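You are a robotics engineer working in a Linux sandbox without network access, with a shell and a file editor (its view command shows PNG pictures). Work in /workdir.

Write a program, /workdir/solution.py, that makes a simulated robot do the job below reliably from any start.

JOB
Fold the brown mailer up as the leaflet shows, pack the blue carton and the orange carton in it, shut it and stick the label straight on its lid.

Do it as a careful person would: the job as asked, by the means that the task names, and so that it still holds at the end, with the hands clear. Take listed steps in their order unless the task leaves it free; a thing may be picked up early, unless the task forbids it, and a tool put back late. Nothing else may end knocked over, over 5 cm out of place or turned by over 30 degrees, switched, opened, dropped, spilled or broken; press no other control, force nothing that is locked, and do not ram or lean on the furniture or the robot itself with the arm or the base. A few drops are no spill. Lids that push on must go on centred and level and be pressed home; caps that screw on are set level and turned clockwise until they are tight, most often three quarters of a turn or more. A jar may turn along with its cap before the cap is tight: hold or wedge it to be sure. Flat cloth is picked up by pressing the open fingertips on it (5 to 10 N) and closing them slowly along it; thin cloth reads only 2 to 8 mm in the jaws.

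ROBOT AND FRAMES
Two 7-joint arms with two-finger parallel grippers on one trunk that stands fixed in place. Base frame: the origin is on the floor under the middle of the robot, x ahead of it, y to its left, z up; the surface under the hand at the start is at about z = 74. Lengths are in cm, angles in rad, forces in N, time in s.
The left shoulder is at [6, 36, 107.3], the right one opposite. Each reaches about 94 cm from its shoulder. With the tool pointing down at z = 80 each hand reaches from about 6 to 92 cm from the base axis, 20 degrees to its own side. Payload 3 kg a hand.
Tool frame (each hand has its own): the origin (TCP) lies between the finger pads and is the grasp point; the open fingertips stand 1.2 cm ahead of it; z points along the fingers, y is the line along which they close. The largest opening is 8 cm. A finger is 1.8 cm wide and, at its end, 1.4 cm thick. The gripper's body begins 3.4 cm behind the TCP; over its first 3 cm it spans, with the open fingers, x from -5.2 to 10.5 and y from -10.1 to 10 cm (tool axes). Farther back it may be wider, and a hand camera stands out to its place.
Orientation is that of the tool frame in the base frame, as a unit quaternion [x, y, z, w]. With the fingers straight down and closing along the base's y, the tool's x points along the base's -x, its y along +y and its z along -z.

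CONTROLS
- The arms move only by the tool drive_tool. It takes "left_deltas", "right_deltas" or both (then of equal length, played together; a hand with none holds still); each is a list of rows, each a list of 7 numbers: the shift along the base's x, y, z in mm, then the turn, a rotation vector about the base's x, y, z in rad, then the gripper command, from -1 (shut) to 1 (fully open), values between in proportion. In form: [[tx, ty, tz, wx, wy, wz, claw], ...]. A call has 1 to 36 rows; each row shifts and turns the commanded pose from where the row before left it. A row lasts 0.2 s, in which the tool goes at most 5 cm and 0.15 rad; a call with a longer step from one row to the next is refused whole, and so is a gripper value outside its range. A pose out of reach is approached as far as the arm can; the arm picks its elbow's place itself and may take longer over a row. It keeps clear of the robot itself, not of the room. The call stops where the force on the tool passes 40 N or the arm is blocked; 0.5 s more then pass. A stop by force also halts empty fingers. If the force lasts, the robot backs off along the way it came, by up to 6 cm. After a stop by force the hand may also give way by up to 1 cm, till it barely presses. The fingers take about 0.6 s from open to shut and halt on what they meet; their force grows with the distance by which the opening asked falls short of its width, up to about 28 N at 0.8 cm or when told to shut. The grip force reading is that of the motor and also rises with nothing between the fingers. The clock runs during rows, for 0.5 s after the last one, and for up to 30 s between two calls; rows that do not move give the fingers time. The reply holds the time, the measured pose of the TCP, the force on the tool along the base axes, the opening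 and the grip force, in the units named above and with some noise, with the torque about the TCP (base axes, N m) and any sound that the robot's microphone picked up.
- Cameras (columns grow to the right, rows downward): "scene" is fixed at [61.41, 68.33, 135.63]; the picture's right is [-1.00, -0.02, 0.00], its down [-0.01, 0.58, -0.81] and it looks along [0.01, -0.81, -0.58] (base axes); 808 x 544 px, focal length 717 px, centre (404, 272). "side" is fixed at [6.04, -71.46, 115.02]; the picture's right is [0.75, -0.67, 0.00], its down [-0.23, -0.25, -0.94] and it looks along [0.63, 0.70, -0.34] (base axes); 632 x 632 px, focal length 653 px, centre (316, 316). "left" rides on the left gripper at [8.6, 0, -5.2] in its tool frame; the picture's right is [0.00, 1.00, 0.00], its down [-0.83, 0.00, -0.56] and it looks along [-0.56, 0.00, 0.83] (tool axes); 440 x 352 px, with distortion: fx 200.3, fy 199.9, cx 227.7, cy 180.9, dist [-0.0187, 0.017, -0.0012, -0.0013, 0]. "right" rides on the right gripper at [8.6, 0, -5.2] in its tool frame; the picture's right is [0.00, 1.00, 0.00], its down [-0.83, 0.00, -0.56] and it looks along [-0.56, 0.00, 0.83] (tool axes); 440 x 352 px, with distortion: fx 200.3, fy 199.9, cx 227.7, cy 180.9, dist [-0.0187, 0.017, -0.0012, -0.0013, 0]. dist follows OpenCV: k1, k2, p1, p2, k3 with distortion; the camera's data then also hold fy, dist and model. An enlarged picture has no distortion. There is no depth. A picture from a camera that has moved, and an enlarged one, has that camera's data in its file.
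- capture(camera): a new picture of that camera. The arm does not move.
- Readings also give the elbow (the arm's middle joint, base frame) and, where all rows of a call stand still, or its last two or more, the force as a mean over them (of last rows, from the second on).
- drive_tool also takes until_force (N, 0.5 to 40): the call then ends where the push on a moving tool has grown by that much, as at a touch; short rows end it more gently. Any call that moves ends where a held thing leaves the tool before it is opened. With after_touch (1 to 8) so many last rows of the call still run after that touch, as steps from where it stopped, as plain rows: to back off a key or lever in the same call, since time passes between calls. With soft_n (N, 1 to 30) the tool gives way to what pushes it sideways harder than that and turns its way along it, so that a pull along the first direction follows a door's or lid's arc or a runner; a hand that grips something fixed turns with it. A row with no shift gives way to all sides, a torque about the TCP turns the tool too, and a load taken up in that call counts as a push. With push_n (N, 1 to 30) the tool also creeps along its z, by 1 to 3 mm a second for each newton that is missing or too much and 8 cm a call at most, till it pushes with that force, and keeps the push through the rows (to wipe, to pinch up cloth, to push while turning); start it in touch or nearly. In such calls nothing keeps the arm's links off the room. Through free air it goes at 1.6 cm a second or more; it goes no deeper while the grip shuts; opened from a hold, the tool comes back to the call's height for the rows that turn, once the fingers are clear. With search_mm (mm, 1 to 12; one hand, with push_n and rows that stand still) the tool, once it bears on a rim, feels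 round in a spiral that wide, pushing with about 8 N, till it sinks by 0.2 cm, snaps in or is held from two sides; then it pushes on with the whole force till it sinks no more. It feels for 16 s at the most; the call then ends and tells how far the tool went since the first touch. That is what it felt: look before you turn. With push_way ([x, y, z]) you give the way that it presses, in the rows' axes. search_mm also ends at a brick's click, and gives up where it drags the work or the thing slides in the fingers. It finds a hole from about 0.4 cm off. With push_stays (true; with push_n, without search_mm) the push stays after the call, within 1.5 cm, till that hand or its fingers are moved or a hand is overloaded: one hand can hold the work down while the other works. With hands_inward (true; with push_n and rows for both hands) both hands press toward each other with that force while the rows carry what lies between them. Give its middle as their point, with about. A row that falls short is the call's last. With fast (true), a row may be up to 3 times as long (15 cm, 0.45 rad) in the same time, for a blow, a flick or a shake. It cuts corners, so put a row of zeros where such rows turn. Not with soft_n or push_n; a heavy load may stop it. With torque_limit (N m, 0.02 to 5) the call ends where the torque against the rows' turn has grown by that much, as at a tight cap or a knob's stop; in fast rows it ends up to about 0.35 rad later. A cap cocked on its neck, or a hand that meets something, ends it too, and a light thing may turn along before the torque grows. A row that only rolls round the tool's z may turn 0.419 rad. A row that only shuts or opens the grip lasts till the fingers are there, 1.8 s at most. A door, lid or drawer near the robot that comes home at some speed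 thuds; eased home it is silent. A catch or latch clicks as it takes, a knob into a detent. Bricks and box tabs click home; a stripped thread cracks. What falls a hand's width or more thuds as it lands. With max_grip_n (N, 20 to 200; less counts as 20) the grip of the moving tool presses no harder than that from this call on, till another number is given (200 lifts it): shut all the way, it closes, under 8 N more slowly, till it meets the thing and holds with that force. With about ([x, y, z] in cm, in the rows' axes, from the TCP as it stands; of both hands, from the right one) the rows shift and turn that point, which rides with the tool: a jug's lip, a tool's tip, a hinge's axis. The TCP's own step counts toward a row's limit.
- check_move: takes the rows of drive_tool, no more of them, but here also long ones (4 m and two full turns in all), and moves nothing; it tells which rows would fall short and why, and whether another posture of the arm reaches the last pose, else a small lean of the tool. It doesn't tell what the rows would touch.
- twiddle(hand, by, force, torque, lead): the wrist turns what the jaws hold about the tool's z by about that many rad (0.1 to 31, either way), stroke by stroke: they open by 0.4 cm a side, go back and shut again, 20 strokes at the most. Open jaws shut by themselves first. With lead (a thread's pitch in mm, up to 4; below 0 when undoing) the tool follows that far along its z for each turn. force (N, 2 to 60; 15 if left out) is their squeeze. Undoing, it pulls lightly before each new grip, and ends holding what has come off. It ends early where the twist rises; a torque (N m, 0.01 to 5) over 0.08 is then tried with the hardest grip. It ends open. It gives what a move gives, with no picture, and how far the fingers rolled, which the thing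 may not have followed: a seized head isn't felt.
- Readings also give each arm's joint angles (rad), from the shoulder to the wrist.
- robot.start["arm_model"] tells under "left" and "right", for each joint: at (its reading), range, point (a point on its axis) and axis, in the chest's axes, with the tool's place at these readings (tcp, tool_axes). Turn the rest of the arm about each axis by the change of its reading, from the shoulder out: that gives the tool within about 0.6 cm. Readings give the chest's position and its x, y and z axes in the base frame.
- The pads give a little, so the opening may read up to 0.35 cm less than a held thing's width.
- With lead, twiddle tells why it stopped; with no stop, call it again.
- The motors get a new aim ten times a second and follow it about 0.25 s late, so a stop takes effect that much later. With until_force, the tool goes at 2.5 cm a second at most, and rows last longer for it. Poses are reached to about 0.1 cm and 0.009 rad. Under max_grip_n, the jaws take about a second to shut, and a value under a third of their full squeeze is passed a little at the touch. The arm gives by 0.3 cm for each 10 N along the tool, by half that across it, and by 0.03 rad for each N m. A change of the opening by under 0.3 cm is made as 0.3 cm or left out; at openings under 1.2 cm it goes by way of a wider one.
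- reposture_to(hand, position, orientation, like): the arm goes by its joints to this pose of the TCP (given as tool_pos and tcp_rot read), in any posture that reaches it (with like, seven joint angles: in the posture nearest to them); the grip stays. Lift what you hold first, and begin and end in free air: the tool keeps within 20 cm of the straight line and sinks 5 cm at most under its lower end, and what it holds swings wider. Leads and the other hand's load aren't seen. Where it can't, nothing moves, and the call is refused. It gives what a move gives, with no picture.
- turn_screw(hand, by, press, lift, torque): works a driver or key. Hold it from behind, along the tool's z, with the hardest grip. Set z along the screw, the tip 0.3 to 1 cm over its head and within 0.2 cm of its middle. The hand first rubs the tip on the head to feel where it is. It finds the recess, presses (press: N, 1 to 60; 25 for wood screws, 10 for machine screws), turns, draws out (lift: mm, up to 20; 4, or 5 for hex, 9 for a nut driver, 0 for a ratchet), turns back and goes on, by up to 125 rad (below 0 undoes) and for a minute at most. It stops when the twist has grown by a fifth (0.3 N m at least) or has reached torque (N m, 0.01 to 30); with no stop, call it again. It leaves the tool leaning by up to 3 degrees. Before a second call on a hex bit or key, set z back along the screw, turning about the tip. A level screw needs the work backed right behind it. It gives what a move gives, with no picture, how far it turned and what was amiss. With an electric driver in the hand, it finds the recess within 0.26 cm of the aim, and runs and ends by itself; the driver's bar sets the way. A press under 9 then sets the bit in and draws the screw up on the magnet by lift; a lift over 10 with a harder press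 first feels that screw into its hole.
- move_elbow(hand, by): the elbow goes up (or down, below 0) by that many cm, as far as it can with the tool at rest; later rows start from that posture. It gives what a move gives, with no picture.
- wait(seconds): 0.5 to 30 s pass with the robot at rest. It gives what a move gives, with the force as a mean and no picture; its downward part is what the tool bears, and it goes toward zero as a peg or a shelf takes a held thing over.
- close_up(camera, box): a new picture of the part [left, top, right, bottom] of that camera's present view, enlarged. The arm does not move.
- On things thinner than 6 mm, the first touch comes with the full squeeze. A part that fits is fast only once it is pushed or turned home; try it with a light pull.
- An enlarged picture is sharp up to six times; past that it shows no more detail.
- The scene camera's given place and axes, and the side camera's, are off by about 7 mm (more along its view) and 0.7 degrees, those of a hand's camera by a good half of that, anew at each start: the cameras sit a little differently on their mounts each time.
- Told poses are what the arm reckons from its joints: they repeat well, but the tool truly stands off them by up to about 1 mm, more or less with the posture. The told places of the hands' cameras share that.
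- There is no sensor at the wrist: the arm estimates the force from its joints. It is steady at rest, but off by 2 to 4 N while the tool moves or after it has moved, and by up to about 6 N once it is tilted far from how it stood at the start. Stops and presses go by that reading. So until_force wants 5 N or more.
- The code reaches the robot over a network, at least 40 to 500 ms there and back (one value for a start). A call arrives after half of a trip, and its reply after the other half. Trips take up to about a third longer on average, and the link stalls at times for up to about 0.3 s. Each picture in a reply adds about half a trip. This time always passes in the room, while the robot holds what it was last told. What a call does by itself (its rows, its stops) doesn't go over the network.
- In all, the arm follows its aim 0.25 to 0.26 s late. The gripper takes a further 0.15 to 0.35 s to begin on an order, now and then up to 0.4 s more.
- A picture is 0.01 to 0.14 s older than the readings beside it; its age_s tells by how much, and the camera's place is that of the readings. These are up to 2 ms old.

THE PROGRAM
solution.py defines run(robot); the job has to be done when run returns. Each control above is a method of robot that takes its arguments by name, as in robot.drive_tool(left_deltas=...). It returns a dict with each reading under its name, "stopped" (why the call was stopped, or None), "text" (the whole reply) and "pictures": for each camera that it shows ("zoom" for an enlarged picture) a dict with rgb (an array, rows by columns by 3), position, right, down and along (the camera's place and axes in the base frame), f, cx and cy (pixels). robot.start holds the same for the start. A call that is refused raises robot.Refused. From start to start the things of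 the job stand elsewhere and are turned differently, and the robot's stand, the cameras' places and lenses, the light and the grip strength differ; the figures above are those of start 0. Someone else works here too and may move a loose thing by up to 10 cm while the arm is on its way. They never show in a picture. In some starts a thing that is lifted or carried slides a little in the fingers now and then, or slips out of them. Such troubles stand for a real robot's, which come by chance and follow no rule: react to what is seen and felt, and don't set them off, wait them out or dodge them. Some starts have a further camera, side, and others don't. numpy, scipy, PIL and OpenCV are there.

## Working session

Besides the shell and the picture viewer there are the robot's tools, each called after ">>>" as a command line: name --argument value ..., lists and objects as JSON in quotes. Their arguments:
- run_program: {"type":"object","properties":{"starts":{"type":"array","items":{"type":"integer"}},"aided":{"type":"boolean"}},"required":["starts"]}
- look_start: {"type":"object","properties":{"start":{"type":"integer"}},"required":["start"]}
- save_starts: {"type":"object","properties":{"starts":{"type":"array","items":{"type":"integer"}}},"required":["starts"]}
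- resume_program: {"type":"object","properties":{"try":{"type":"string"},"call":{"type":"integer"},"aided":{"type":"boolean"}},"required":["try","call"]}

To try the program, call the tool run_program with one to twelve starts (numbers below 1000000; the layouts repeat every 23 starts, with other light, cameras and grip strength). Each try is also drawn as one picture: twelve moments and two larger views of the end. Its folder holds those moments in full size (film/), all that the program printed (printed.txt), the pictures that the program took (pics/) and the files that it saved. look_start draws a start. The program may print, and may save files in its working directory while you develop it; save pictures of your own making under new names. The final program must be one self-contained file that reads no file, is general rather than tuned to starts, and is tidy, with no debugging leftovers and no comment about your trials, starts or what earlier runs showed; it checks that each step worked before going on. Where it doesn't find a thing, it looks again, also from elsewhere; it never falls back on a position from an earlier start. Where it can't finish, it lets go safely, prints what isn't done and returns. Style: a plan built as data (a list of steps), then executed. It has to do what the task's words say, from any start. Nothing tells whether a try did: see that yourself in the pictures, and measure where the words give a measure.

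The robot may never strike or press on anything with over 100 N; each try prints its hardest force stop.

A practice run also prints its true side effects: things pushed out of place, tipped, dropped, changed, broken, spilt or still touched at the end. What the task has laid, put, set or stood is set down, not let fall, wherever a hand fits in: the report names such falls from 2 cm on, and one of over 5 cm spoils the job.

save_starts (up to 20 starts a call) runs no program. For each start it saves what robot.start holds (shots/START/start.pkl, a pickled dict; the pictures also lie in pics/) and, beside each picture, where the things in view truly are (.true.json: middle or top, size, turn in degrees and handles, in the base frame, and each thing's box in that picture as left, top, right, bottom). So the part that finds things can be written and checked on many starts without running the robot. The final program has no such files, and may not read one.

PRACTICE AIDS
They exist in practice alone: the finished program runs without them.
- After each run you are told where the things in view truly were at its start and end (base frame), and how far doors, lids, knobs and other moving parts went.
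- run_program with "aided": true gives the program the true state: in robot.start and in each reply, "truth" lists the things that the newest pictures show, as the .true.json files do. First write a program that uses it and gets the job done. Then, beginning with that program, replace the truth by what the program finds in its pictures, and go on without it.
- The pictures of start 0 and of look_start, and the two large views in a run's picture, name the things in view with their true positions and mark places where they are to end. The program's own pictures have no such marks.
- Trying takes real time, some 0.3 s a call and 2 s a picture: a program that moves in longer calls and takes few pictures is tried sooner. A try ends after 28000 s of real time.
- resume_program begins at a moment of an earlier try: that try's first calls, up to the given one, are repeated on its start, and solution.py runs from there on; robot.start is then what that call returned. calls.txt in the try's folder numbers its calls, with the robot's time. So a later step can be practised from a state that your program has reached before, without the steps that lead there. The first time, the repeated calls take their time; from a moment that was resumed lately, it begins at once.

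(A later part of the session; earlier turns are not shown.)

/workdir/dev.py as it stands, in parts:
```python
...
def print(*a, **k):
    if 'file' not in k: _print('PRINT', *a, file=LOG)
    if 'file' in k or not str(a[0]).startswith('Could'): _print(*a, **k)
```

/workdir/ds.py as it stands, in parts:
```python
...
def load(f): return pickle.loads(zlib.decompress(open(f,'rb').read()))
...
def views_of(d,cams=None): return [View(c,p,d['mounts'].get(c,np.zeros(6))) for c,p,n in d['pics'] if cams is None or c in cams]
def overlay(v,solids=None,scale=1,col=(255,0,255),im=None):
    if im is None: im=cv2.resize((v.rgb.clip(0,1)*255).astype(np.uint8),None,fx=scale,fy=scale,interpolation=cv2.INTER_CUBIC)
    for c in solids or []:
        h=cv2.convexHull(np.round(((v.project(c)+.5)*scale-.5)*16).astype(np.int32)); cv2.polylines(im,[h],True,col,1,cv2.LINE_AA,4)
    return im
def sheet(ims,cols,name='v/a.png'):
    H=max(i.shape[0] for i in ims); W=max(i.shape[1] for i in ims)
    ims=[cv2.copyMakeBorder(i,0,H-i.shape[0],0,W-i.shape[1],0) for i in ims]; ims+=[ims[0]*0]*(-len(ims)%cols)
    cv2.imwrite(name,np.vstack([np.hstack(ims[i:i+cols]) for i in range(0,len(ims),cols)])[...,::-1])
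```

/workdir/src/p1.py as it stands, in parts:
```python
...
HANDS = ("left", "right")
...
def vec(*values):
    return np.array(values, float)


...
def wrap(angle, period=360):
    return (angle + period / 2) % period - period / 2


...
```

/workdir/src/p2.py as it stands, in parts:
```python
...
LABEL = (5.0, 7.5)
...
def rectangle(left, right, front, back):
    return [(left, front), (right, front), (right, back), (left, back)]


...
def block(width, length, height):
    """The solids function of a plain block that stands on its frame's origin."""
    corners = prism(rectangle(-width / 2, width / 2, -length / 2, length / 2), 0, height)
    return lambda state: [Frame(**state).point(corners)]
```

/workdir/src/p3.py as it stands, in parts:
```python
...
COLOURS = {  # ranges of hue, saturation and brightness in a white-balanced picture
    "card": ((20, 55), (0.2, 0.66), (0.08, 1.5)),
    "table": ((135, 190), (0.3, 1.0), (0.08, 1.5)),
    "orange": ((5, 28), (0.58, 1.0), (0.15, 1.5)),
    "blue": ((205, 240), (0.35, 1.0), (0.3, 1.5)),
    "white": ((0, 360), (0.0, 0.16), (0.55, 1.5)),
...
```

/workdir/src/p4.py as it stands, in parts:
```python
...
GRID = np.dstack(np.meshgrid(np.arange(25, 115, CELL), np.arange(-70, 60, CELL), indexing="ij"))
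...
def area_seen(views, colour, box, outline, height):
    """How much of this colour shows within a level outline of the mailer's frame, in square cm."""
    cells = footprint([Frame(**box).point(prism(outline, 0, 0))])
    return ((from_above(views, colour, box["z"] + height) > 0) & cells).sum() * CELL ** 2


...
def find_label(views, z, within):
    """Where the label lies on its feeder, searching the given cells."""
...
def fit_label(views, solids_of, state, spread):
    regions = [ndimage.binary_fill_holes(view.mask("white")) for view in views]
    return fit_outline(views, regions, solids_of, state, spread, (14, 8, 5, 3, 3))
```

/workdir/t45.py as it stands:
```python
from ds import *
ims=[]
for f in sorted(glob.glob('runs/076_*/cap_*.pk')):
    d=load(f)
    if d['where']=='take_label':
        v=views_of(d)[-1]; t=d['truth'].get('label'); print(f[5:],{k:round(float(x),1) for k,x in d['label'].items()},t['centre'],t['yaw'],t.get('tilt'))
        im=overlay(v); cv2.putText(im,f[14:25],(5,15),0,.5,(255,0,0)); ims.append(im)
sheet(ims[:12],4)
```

```bash
cd /workdir && python3 lg.py 076_start169 0 9999 | grep -A 30 "== 20" | cut -c1-170 | head -34; python3 t45.py | cut -c1-170
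```

```text
== 20 stick the label on (call 300)
305 take_label:1567<stick_label:1575 L[1,0,-1]w1.6 Lb=(72.7,34.1,8.0,-109)
306 take_label:1568<stick_label:1575 L[2,0,-2] Lb=(71.8,34.5,9.3,-109,t57) STOP 40N row3 l
309 let_go:1132 L[2,0,-2] Lb=(71.6,34.5,9.3,-108,t60)
310 let_go:1133 L[2,-1,-2] Lb=(67.5,35.8,12.5,-109,t59)
311 go_home:1211 L[-1,0,0] R[1,0,1] Lb=(59.0,23.2,17.3,-89,t90)
312 look:1212 Lb=(59.2,23.3,17.2,-90,t88)
313 look:1212 Lb=(59.0,23.4,17.2,-91,t89)
314  Lb=(58.9,25.1,16.5,-101,t93)
LOOK 618s err [ 0.02  0.03 -0.28] Lt=79(+11) Li=100(-10) Lw=89(-10) Rw=89(-8)
315 take_label:1561<stick_label:1575 L[0,0,0] Lb=(68.2,38.3,17.0,-133,t80)
316 take_label:1562<stick_label:1575 Lb=(68.1,38.3,17.0,-136,t83)
317 take_label:1565<stick_label:1575 L[0,-1,-1]w2.8 Lb=(62.8,-7.2,13.7,-101,t92) left hand out of reach, approached as far as the arm can: row 11 (row 11: the arm would m
PRINT Could not stick the label on this time: a pose is out of reach.
318 go_home:1211 L[-2,0,-1] R[1,0,0] Lb=(59.0,24.4,16.5,-126,t80)
319 look:1212 Lb=(58.8,24.5,16.5,-126,t84)
320 look:1212 Lb=(58.5,24.8,16.5,-127,t91)
321  Lb=(59.5,25.5,16.4,-180,t94)
LOOK 628s err [ 0.06 -0.03 -0.41] Lt=79(+11) Li=100(-10) Lw=89(-10) Rw=89(-8)
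322 take_label:1561<stick_label:1575 L[-1,-1,0] Lb=(57.8,-12.9,16.8,-122,t114) left hand out of reach, approached as far as the arm can: row 10 (row 10: the arm would mee
PRINT Could not stick the label on this time: a pose is out of reach.
323 go_home:1211 L[-1,1,0] R[-1,1,2] Lb=(59.6,25.5,16.5,-149,t89)
324 look:1212 Lb=(59.5,25.6,16.5,-153,t93)
325 look:1212 Lb=(59.4,25.8,16.5,-159,t100)
326  Lb=(59.1,24.9,16.5,-132,t85)
LOOK 637s err [-0.01  0.09 -0.17] Lt=79(+11) Li=100(-10) Lw=89(-10) Rw=89(-9)
END 636.9
PRINT END
076_start166/cap_373.pk {'x': 60.0, 'y': 14.5, 'z': 81.5, 'yaw': -102.0} [59.9, 14.6, 81.5] -105.0 0
076_start166/cap_380.pk {'x': 59.7, 'y': 14.7, 'z': 81.5, 'yaw': -105.0} [58.3, 16.8, 91.8] -102.0 78
076_start169/cap_302.pk {'x': 72.5, 'y': 34.0, 'z': 81.5, 'yaw': -108.0} [72.6, 34.2, 81.5] -109.0 0
076_start169/cap_316.pk {'x': 72.7, 'y': 34.5, 'z': 81.5, 'yaw': -108.7} [68.1, 38.3, 91.0] -136.0 83
076_start178/cap_342.pk {'x': 76.5, 'y': 32.0, 'z': 81.5, 'yaw': -84.0} [76.4, 32.0, 81.5] -88.0 0
076_start178/cap_349.pk {'x': 76.4, 'y': 32.2, 'z': 81.5, 'yaw': -87.3} [74.1, 33.5, 92.1] -84.0 78
076_start179/cap_338.pk {'x': 88.0, 'y': 42.0, 'z': 81.5, 'yaw': -120.0} [87.8, 42.0, 81.5] -114.0 0
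076_start181/cap_393.pk {'x': 60.5, 'y': 31.5, 'z': 81.5, 'yaw': -108.0} [60.0, 31.5, 81.5] -106.0 0
076_start181/cap_400.pk {'x': 60.0, 'y': 31.7, 'z': 81.5, 'yaw': -106.9} [58.9, 33.9, 91.8] -108.0 77
```

View /workdir/v/a.png

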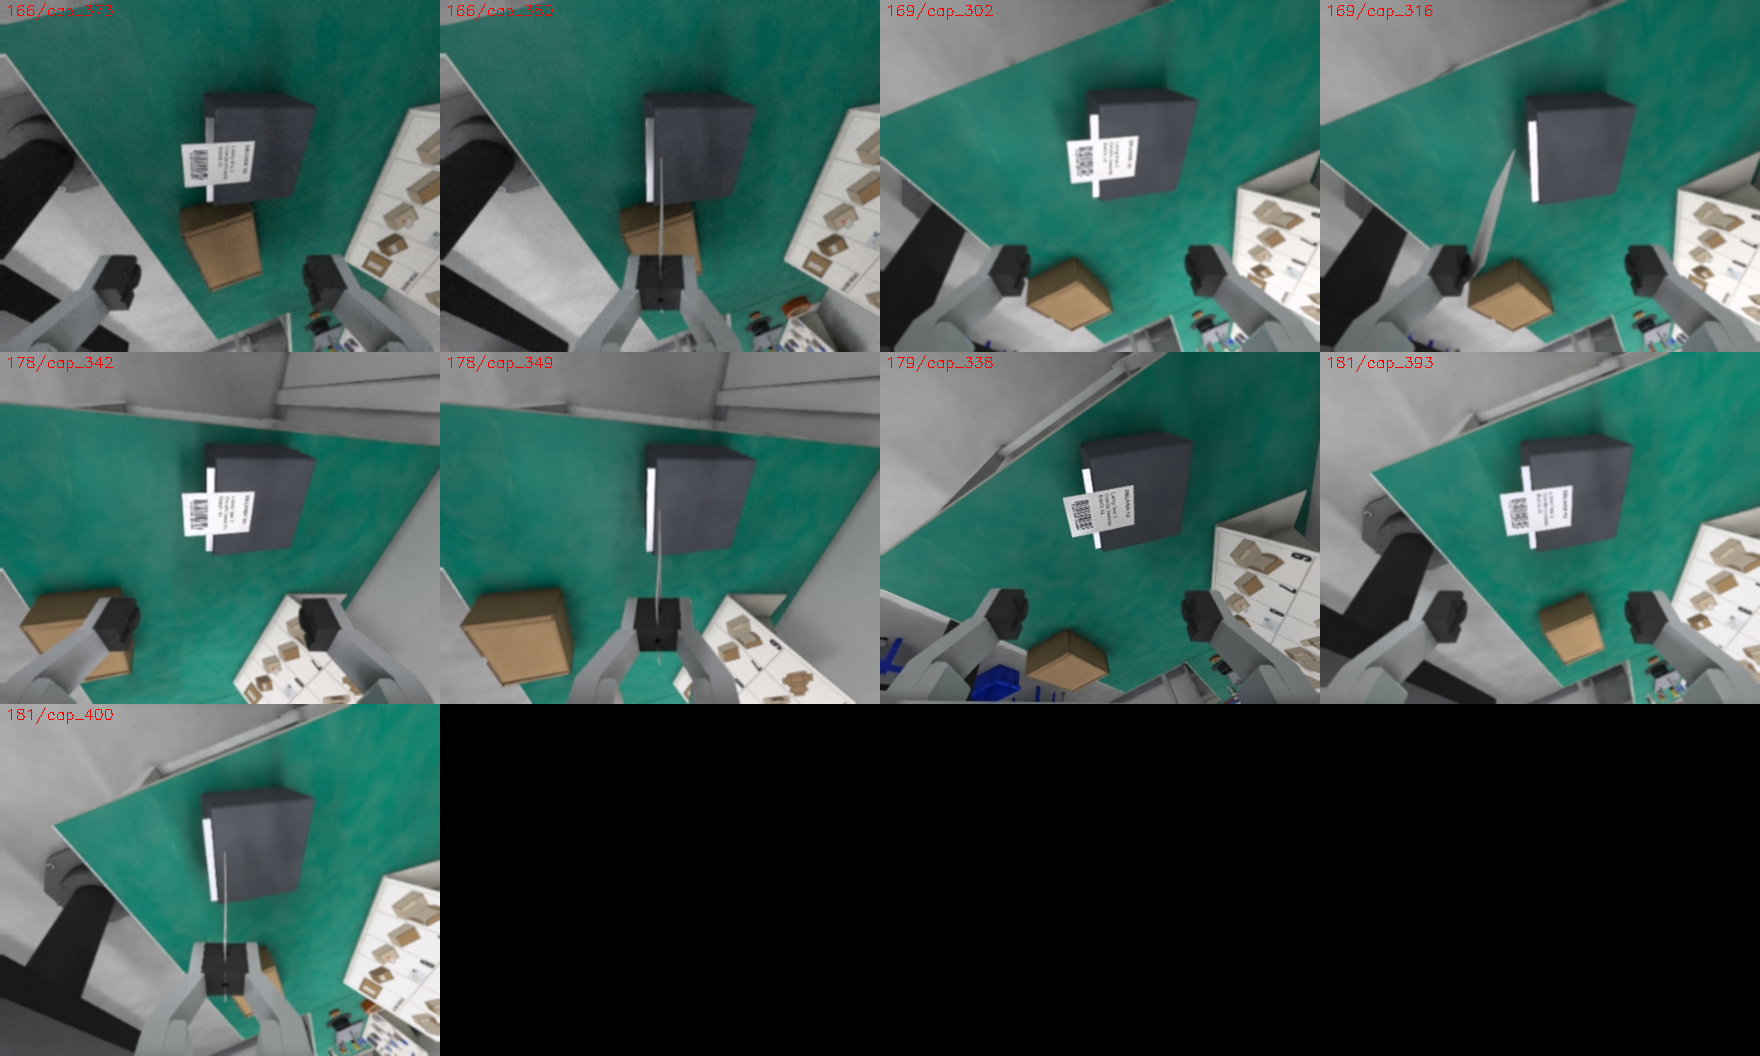

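```bash
cd /workdir && cat > t46.py <<'E'
from ds import *
for low in (.55,.45):
  COLOURS['white']=((0,360),(0,.16),(low,1.5)); print(low)
  for f in sorted(glob.glob('runs/07[3-6]_*/cap_*.pk')):
    d=load(f)
    if d['where']=='take_label':
        v=views_of(d)[-1]; t=d['truth'].get('label'); L=d['label']
        near=np.linalg.norm(GRID-[L['x'],L['y']],axis=2)<14
        try: s=find_label([v],74,near)
        except Trouble as e: print(f,e); continue
        s2,m=fit_label([v],block(*LABEL,0),s,dict(x=1,y=1,yaw=6))
        white=area_seen([v],'white',dict(s2,z=74),rectangle(-2.5,2.5,-3.75,3.75),7.5)
        white0=area_seen([v],'white',dict(L,z=74),rectangle(-2.5,2.5,-1,3.75),7.5)
        print(f[5:],'tilt',t.get('tilt'),vec(s2['x']-t['centre'][0],s2['y']-t['centre'][1],wrap(s2['yaw']-t['yaw'])),'match %.2f'%m,white,white0)
E
python3 t46.py
```

```text
0.55
076_start166/cap_373.pk tilt 0 [-0.18  0.14  0.  ] match 0.51 35.25 24.75
076_start166/cap_380.pk tilt 78 [ 1.27 -1.47 -0.12] match 0.01 3.5 3.75
076_start169/cap_302.pk tilt 0 [0.1  0.25 0.26] match 0.48 39.25 27.0
076_start169/cap_316.pk tilt 83 [ 4.37 -3.29 27.87] match 0.01 7.0 4.25
076_start178/cap_342.pk tilt 0 [-0.03  0.23  0.48] match 0.49 38.5 25.75
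076_start178/cap_349.pk tilt 78 [ 1.9 -0.5 -6. ] match 0.00 4.0 3.0
076_start179/cap_338.pk tilt 0 [-0.05  0.24 -0.74] match 0.72 31.25 21.25
076_start181/cap_393.pk tilt 0 [ 0.04  0.19 -0.93] match 0.64 39.25 24.25
076_start181/cap_400.pk tilt 77 [ 2.12 -1.85 -0.04] match 0.01 5.5 4.25
0.45
076_start166/cap_373.pk tilt 0 [-0.18  0.17  0.29] match 0.49 38.75 25.5
076_start166/cap_380.pk tilt 78 [ 1.73 -2.56  5.67] match 0.03 5.0 4.5
076_start169/cap_302.pk tilt 0 [0.1  0.27 0.3 ] match 0.48 39.25 27.25
076_start169/cap_316.pk tilt 83 [ 4.8  -2.52 27.92] match 0.03 6.5 4.25
076_start178/cap_342.pk tilt 0 [-0.03  0.26  0.75] match 0.47 39.25 26.5
076_start178/cap_349.pk tilt 78 [ 4.46 -0.46 -4.16] match 0.21 5.5 3.5
076_start179/cap_338.pk tilt 0 [-0.03  0.27  0.  ] match 0.65 35.75 24.25
076_start181/cap_393.pk tilt 0 [ 0.04  0.21 -0.68] match 0.58 40.25 24.75
076_start181/cap_400.pk tilt 77 [ 2.12 -1.83  0.  ] match 0.01 6.25 5.0
```

```bash
cd /workdir && cat ed.py; grep -n "blobs\|hull_of\|on_plane\|\.wait(" src/*.py | cut -c1-120; sed -n 1,200p dry.py | cut -c1-200
```

```text
def edit(p,*pairs):
    p=p if '.' in p else f'src/{p}.py'; s=open(p).read()
    for a,b in pairs:
        if isinstance(a,tuple):
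            assert s.count(a[0])==1,(p,s.count(a[0]),a); i=s.index(a[0]); j=s.index(a[1],i+1) if a[1] else len(s); s=s[:i]+b+s[j:]
        else:
            assert s.count(a)==1,(p,s.count(a),a); s=s.replace(a,b)
    open(p,'w').write(s)
src/p3.py:22:def blobs(mask, least):
src/p3.py:29:def hull_of(mask):
src/p3.py:72:    def on_plane(self, pixels, height):
"""offline dry run: kinematics + clearances"""
import sys,pickle,glob
for f in sorted(glob.glob('src/p*.py')): exec(compile(open(f).read(),f,'exec'))
import arms as AR, geom
np.set_printoptions(precision=2,suppress=True,linewidth=200)
LAY=pickle.load(open('v/layouts.pkl','rb'))
EDGE=[44,39,43,44,39,44,49,43,49,44,49,44,44,44,49,39,39,49,54,39,44,49,44]
ENDS=[(-54,35),(-41,44),(-46,40),(-41,45),(-51,35),(-55,30),(-50,35),(-51,34),(-41,45),(-55,32),(-41,45),(-55,35),(-55,30),(-56,30),(-46,39),(-40,45),(-45,39),(-48,39),(-37,48),(-54,35),(-46,40),(-52,
SHORT={'front':'fw','back':'bw','lid':'l','tuck':'tf'}
for sd in HANDS:
    for k,v in {'front ear':'fe','back ear':'be','outer':'ow','top':'wt','inner':'iw','wing':'lw'}.items(): SHORT[f'{sd} {k}']=sd[0]+v
class Fake:
    class Refused(Exception): pass
    def __init__(s,n):
        S=pickle.load(open(f'shots/{n}/start.pkl','rb')); s.t=0; s.log=[]; s.step=''; s.tag=''
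        s.p={h:Pose(vec(*S[h+'_tool_pos']),Rotation.from_quat(S[h+'_tcp_rot']),8) for h in HANDS}; s.q={h:vec(*S[h+'_joint angles']) for h in HANDS}; s.start=s.read()
    def read(s):
        r=dict(stopped=None,text='',t=s.t)
        for h in HANDS: r.update({h+'_tool_pos':s.p[h].at,h+'_tcp_rot':s.p[h].rot.as_quat(),h+'_grip_width':s.p[h].gap,h+'_joint angles':s.q[h]})
        return r
    def drive_tool(s,**kw):
        rows={h:kw[h+'_deltas'] for h in HANDS if h+'_deltas' in kw}
        f=sys._getframe()
        while f.f_back and not(f.f_code.co_filename.endswith('p8.py') and f.f_code.co_name!='move'): f=f.f_back
        for i in range(len(next(iter(rows.values())))):
            err={}
            for h in rows:
                r=vec(*rows[h][i]); assert np.linalg.norm(r[:3])<=50 and np.linalg.norm(r[3:6])<=.15,r
                s.p[h]=Pose(s.p[h].at+r[:3]/10,Rotation.from_rotvec(r[3:6])*s.p[h].rot,r[6]*4+4); s.q[h],err[h]=AR.KN[h].ik(s.p[h].at,s.p[h].rot,s.q[h],n=12)
            s.t+=.2; s.log.append(dict(step=s.step,line=f.f_lineno,p=dict(s.p),q=dict(s.q),err=err,box=dict(s.job.box or {}),pre=s.pre))
        s.t+=.8; return s.read()
    def wait(s,seconds): s.t+=seconds; return s.read()
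    def reposture_to(s,hand,position,orientation,like): s.q[hand],e=AR.KN[hand].ik(s.p[hand].at,s.p[hand].rot,like); s.t+=3; return s.read()
def st(t,z=74): return dict(x=t['centre'][0],y=t['centre'][1],z=z,yaw=t['yaw'])
class Dry(Job):
    def survey(s):
        n=s.n; T=LAY[n]; s.box=st(T['brown mailer']); s.cartons={c:st(T[c+' carton']) for c in CARTON_SLOTS}; s.label=st(T['label'],81.5); s.edge=EDGE[n]
        s.table=(GRID[...,0]>s.edge)&(GRID[...,1]>ENDS[n][0])&(GRID[...,1]<ENDS[n][1])
        S=pickle.load(open(f'shots/{n}/start.pkl','rb')); v=[View(c,p) for c,p in S['pictures'].items()]
        near=footprint(mailer_solids(s.box)+[block(*CARTON)(c)[0] for c in s.cartons.values()])
        s.leaf=ndimage.binary_opening(s.table&(from_above(v,'table',74)==0)&(room_left(near)>2)&(GRID[...,0]>s.edge+36)&(from_above(v[:1],'white',74)>0),iterations=1)
        s.obstacles=s.leaf|footprint(block(*LABEL,0)(s.label)+feeder_top(s.label))
        s.site,s.bench,s.keep_out=choose_sites(s.box,s.edge,s.table,s.obstacles,s.cartons)
        if s.force: s.site.update(y=s.force[1]); s.bench.update(x=s.force[0],y=s.force[1])
        s.closing=closing_place(s.site,s.bench,s.obstacles); s.packed=set(); s.stuck=False
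    def look(s): s.go_home(); s.note_locks()
    def capture(s,c): return None
    def is_packed(s,c): return c in s.packed
    def pack(s,c): Job.pack(s,c); s.packed.add(c)
    def label_is_on(s): return s.stuck
    def stick_label(s): Job.stick_label(s); s.stuck=True
    def check_carton_held(s): pass
    def confirm(s,*h): pass
    def press_side(s,h): Job.press_side(s,h); s.arms.clicks+=1
    def shut_lid(s): s.box['lid']=-2; Job.shut_lid(s)
def dry(n,force=None,upto=99):
    r=Fake(n); j=r.job=Dry(r); j.n=n; j.force=force
    G=globals(); G['find_carton']=lambda v,c,z,w:j.cartons[c]; G['find_label']=lambda *a:j.label; G['fit_label']=lambda v,f,s,sp:(s,1)
    pose=j.arms.pose; j.arms.pose=lambda h:(lambda p:p.opened(.3) if p.gap<.01 else p)(pose(h))
    def feel(h,goal,speed=1.5): j.arms.move({h:[goal.shifted(z=1.5 if r.step.startswith(('slide','fold the back')) and goal.gap==0 else .7)]},speed)
    j.arms.feel=feel; count={}
    for s in make_plan(j)[:upto]:
        r.step=s.title
        for k in range(s.tries):
            if s.done(): break
            r.pre=dict(j.box or {}); count[s.title]=k+1
            try: s.action()
            except Trouble as e: print('   TROUBLE',s.title,e); return r,j,count
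            j.look()
    return r,j,count
def kin_report(r):
    out={}
    for e in r.log:
        k=(e['step'][:22],e['line'])
        for h,x in e['err'].items():
            m=AR.KN[h].margin(e['q'][h])
            if x>.3 or m.min()<.03: out[k+(h[0],'reach')]=max(out.get(k+(h[0],'reach'),(0,)),(round(x,1),f'q{m.argmin()+1}'))
    for e in r.log[::3]:
        d=AR.armarm(e['q']['left'],e['q']['right'])[0]; k=(e['step'][:22],e['line'],'arms')
        if d[0]<2: out[k]=min(out.get(k,(9,)),d)
    return out
if __name__=='__main__':
    for n in map(int,sys.argv[1:]):
        r,j,c=dry(n); print(n,f"site {j.site['x']:.0f},{j.site['y']} bench {j.bench['x']:.0f} t={r.t:.0f}",{k.split()[0]+k.split()[2][0]:v for k,v in c.items() if k.startswith(('move','slide'))},'bloc
        for k,v in kin_report(r).items(): print('    ',k,v)
```

```bash
cd /workdir && cat > t47.py <<'E'
from ds import *
ims=[]
for f in sorted(glob.glob('runs/076_*/look_*.pk')):
    d=load(f)
    if 'pack the orange' in d['step'] or 'label' in d['step']:
        vs=views_of(d,HANDS)[-2:]
        if 'label' in d['step']: print(f[5:],[area_seen([v],'white',d['found'],rectangle(-1,7,-5,5),5.58) for v in vs], d['truth']['label']['centre'])
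        if ('166' in f or '178' in f) : ims+= [overlay(v) for v in vs]
sheet(ims[:8],4)
E
python3 t47.py
```

```text
076_start166/look_400.pk [np.float64(38.75), np.float64(38.5)] [57.0, -8.0, 79.4]
076_start169/look_314.pk [np.float64(10.0), np.float64(0.0)] [58.9, 25.1, 90.5]
076_start169/look_321.pk [np.float64(0.5), np.float64(0.0)] [59.5, 25.5, 90.4]
076_start169/look_326.pk [np.float64(42.75), np.float64(0.0)] [59.1, 24.9, 90.5]
076_start178/look_369.pk [np.float64(38.0), np.float64(38.5)] [56.6, 2.8, 79.4]
076_start179/look_343.pk [np.float64(0.0), np.float64(0.0)] [87.8, 42.0, 81.5]
076_start179/look_348.pk [np.float64(0.0), np.float64(0.0)] [87.8, 42.0, 81.5]
076_start179/look_353.pk [np.float64(0.0), np.float64(0.0)] [87.8, 42.0, 81.5]
076_start181/look_421.pk [np.float64(38.25), np.float64(38.25)] [57.0, -8.1, 79.4]
```

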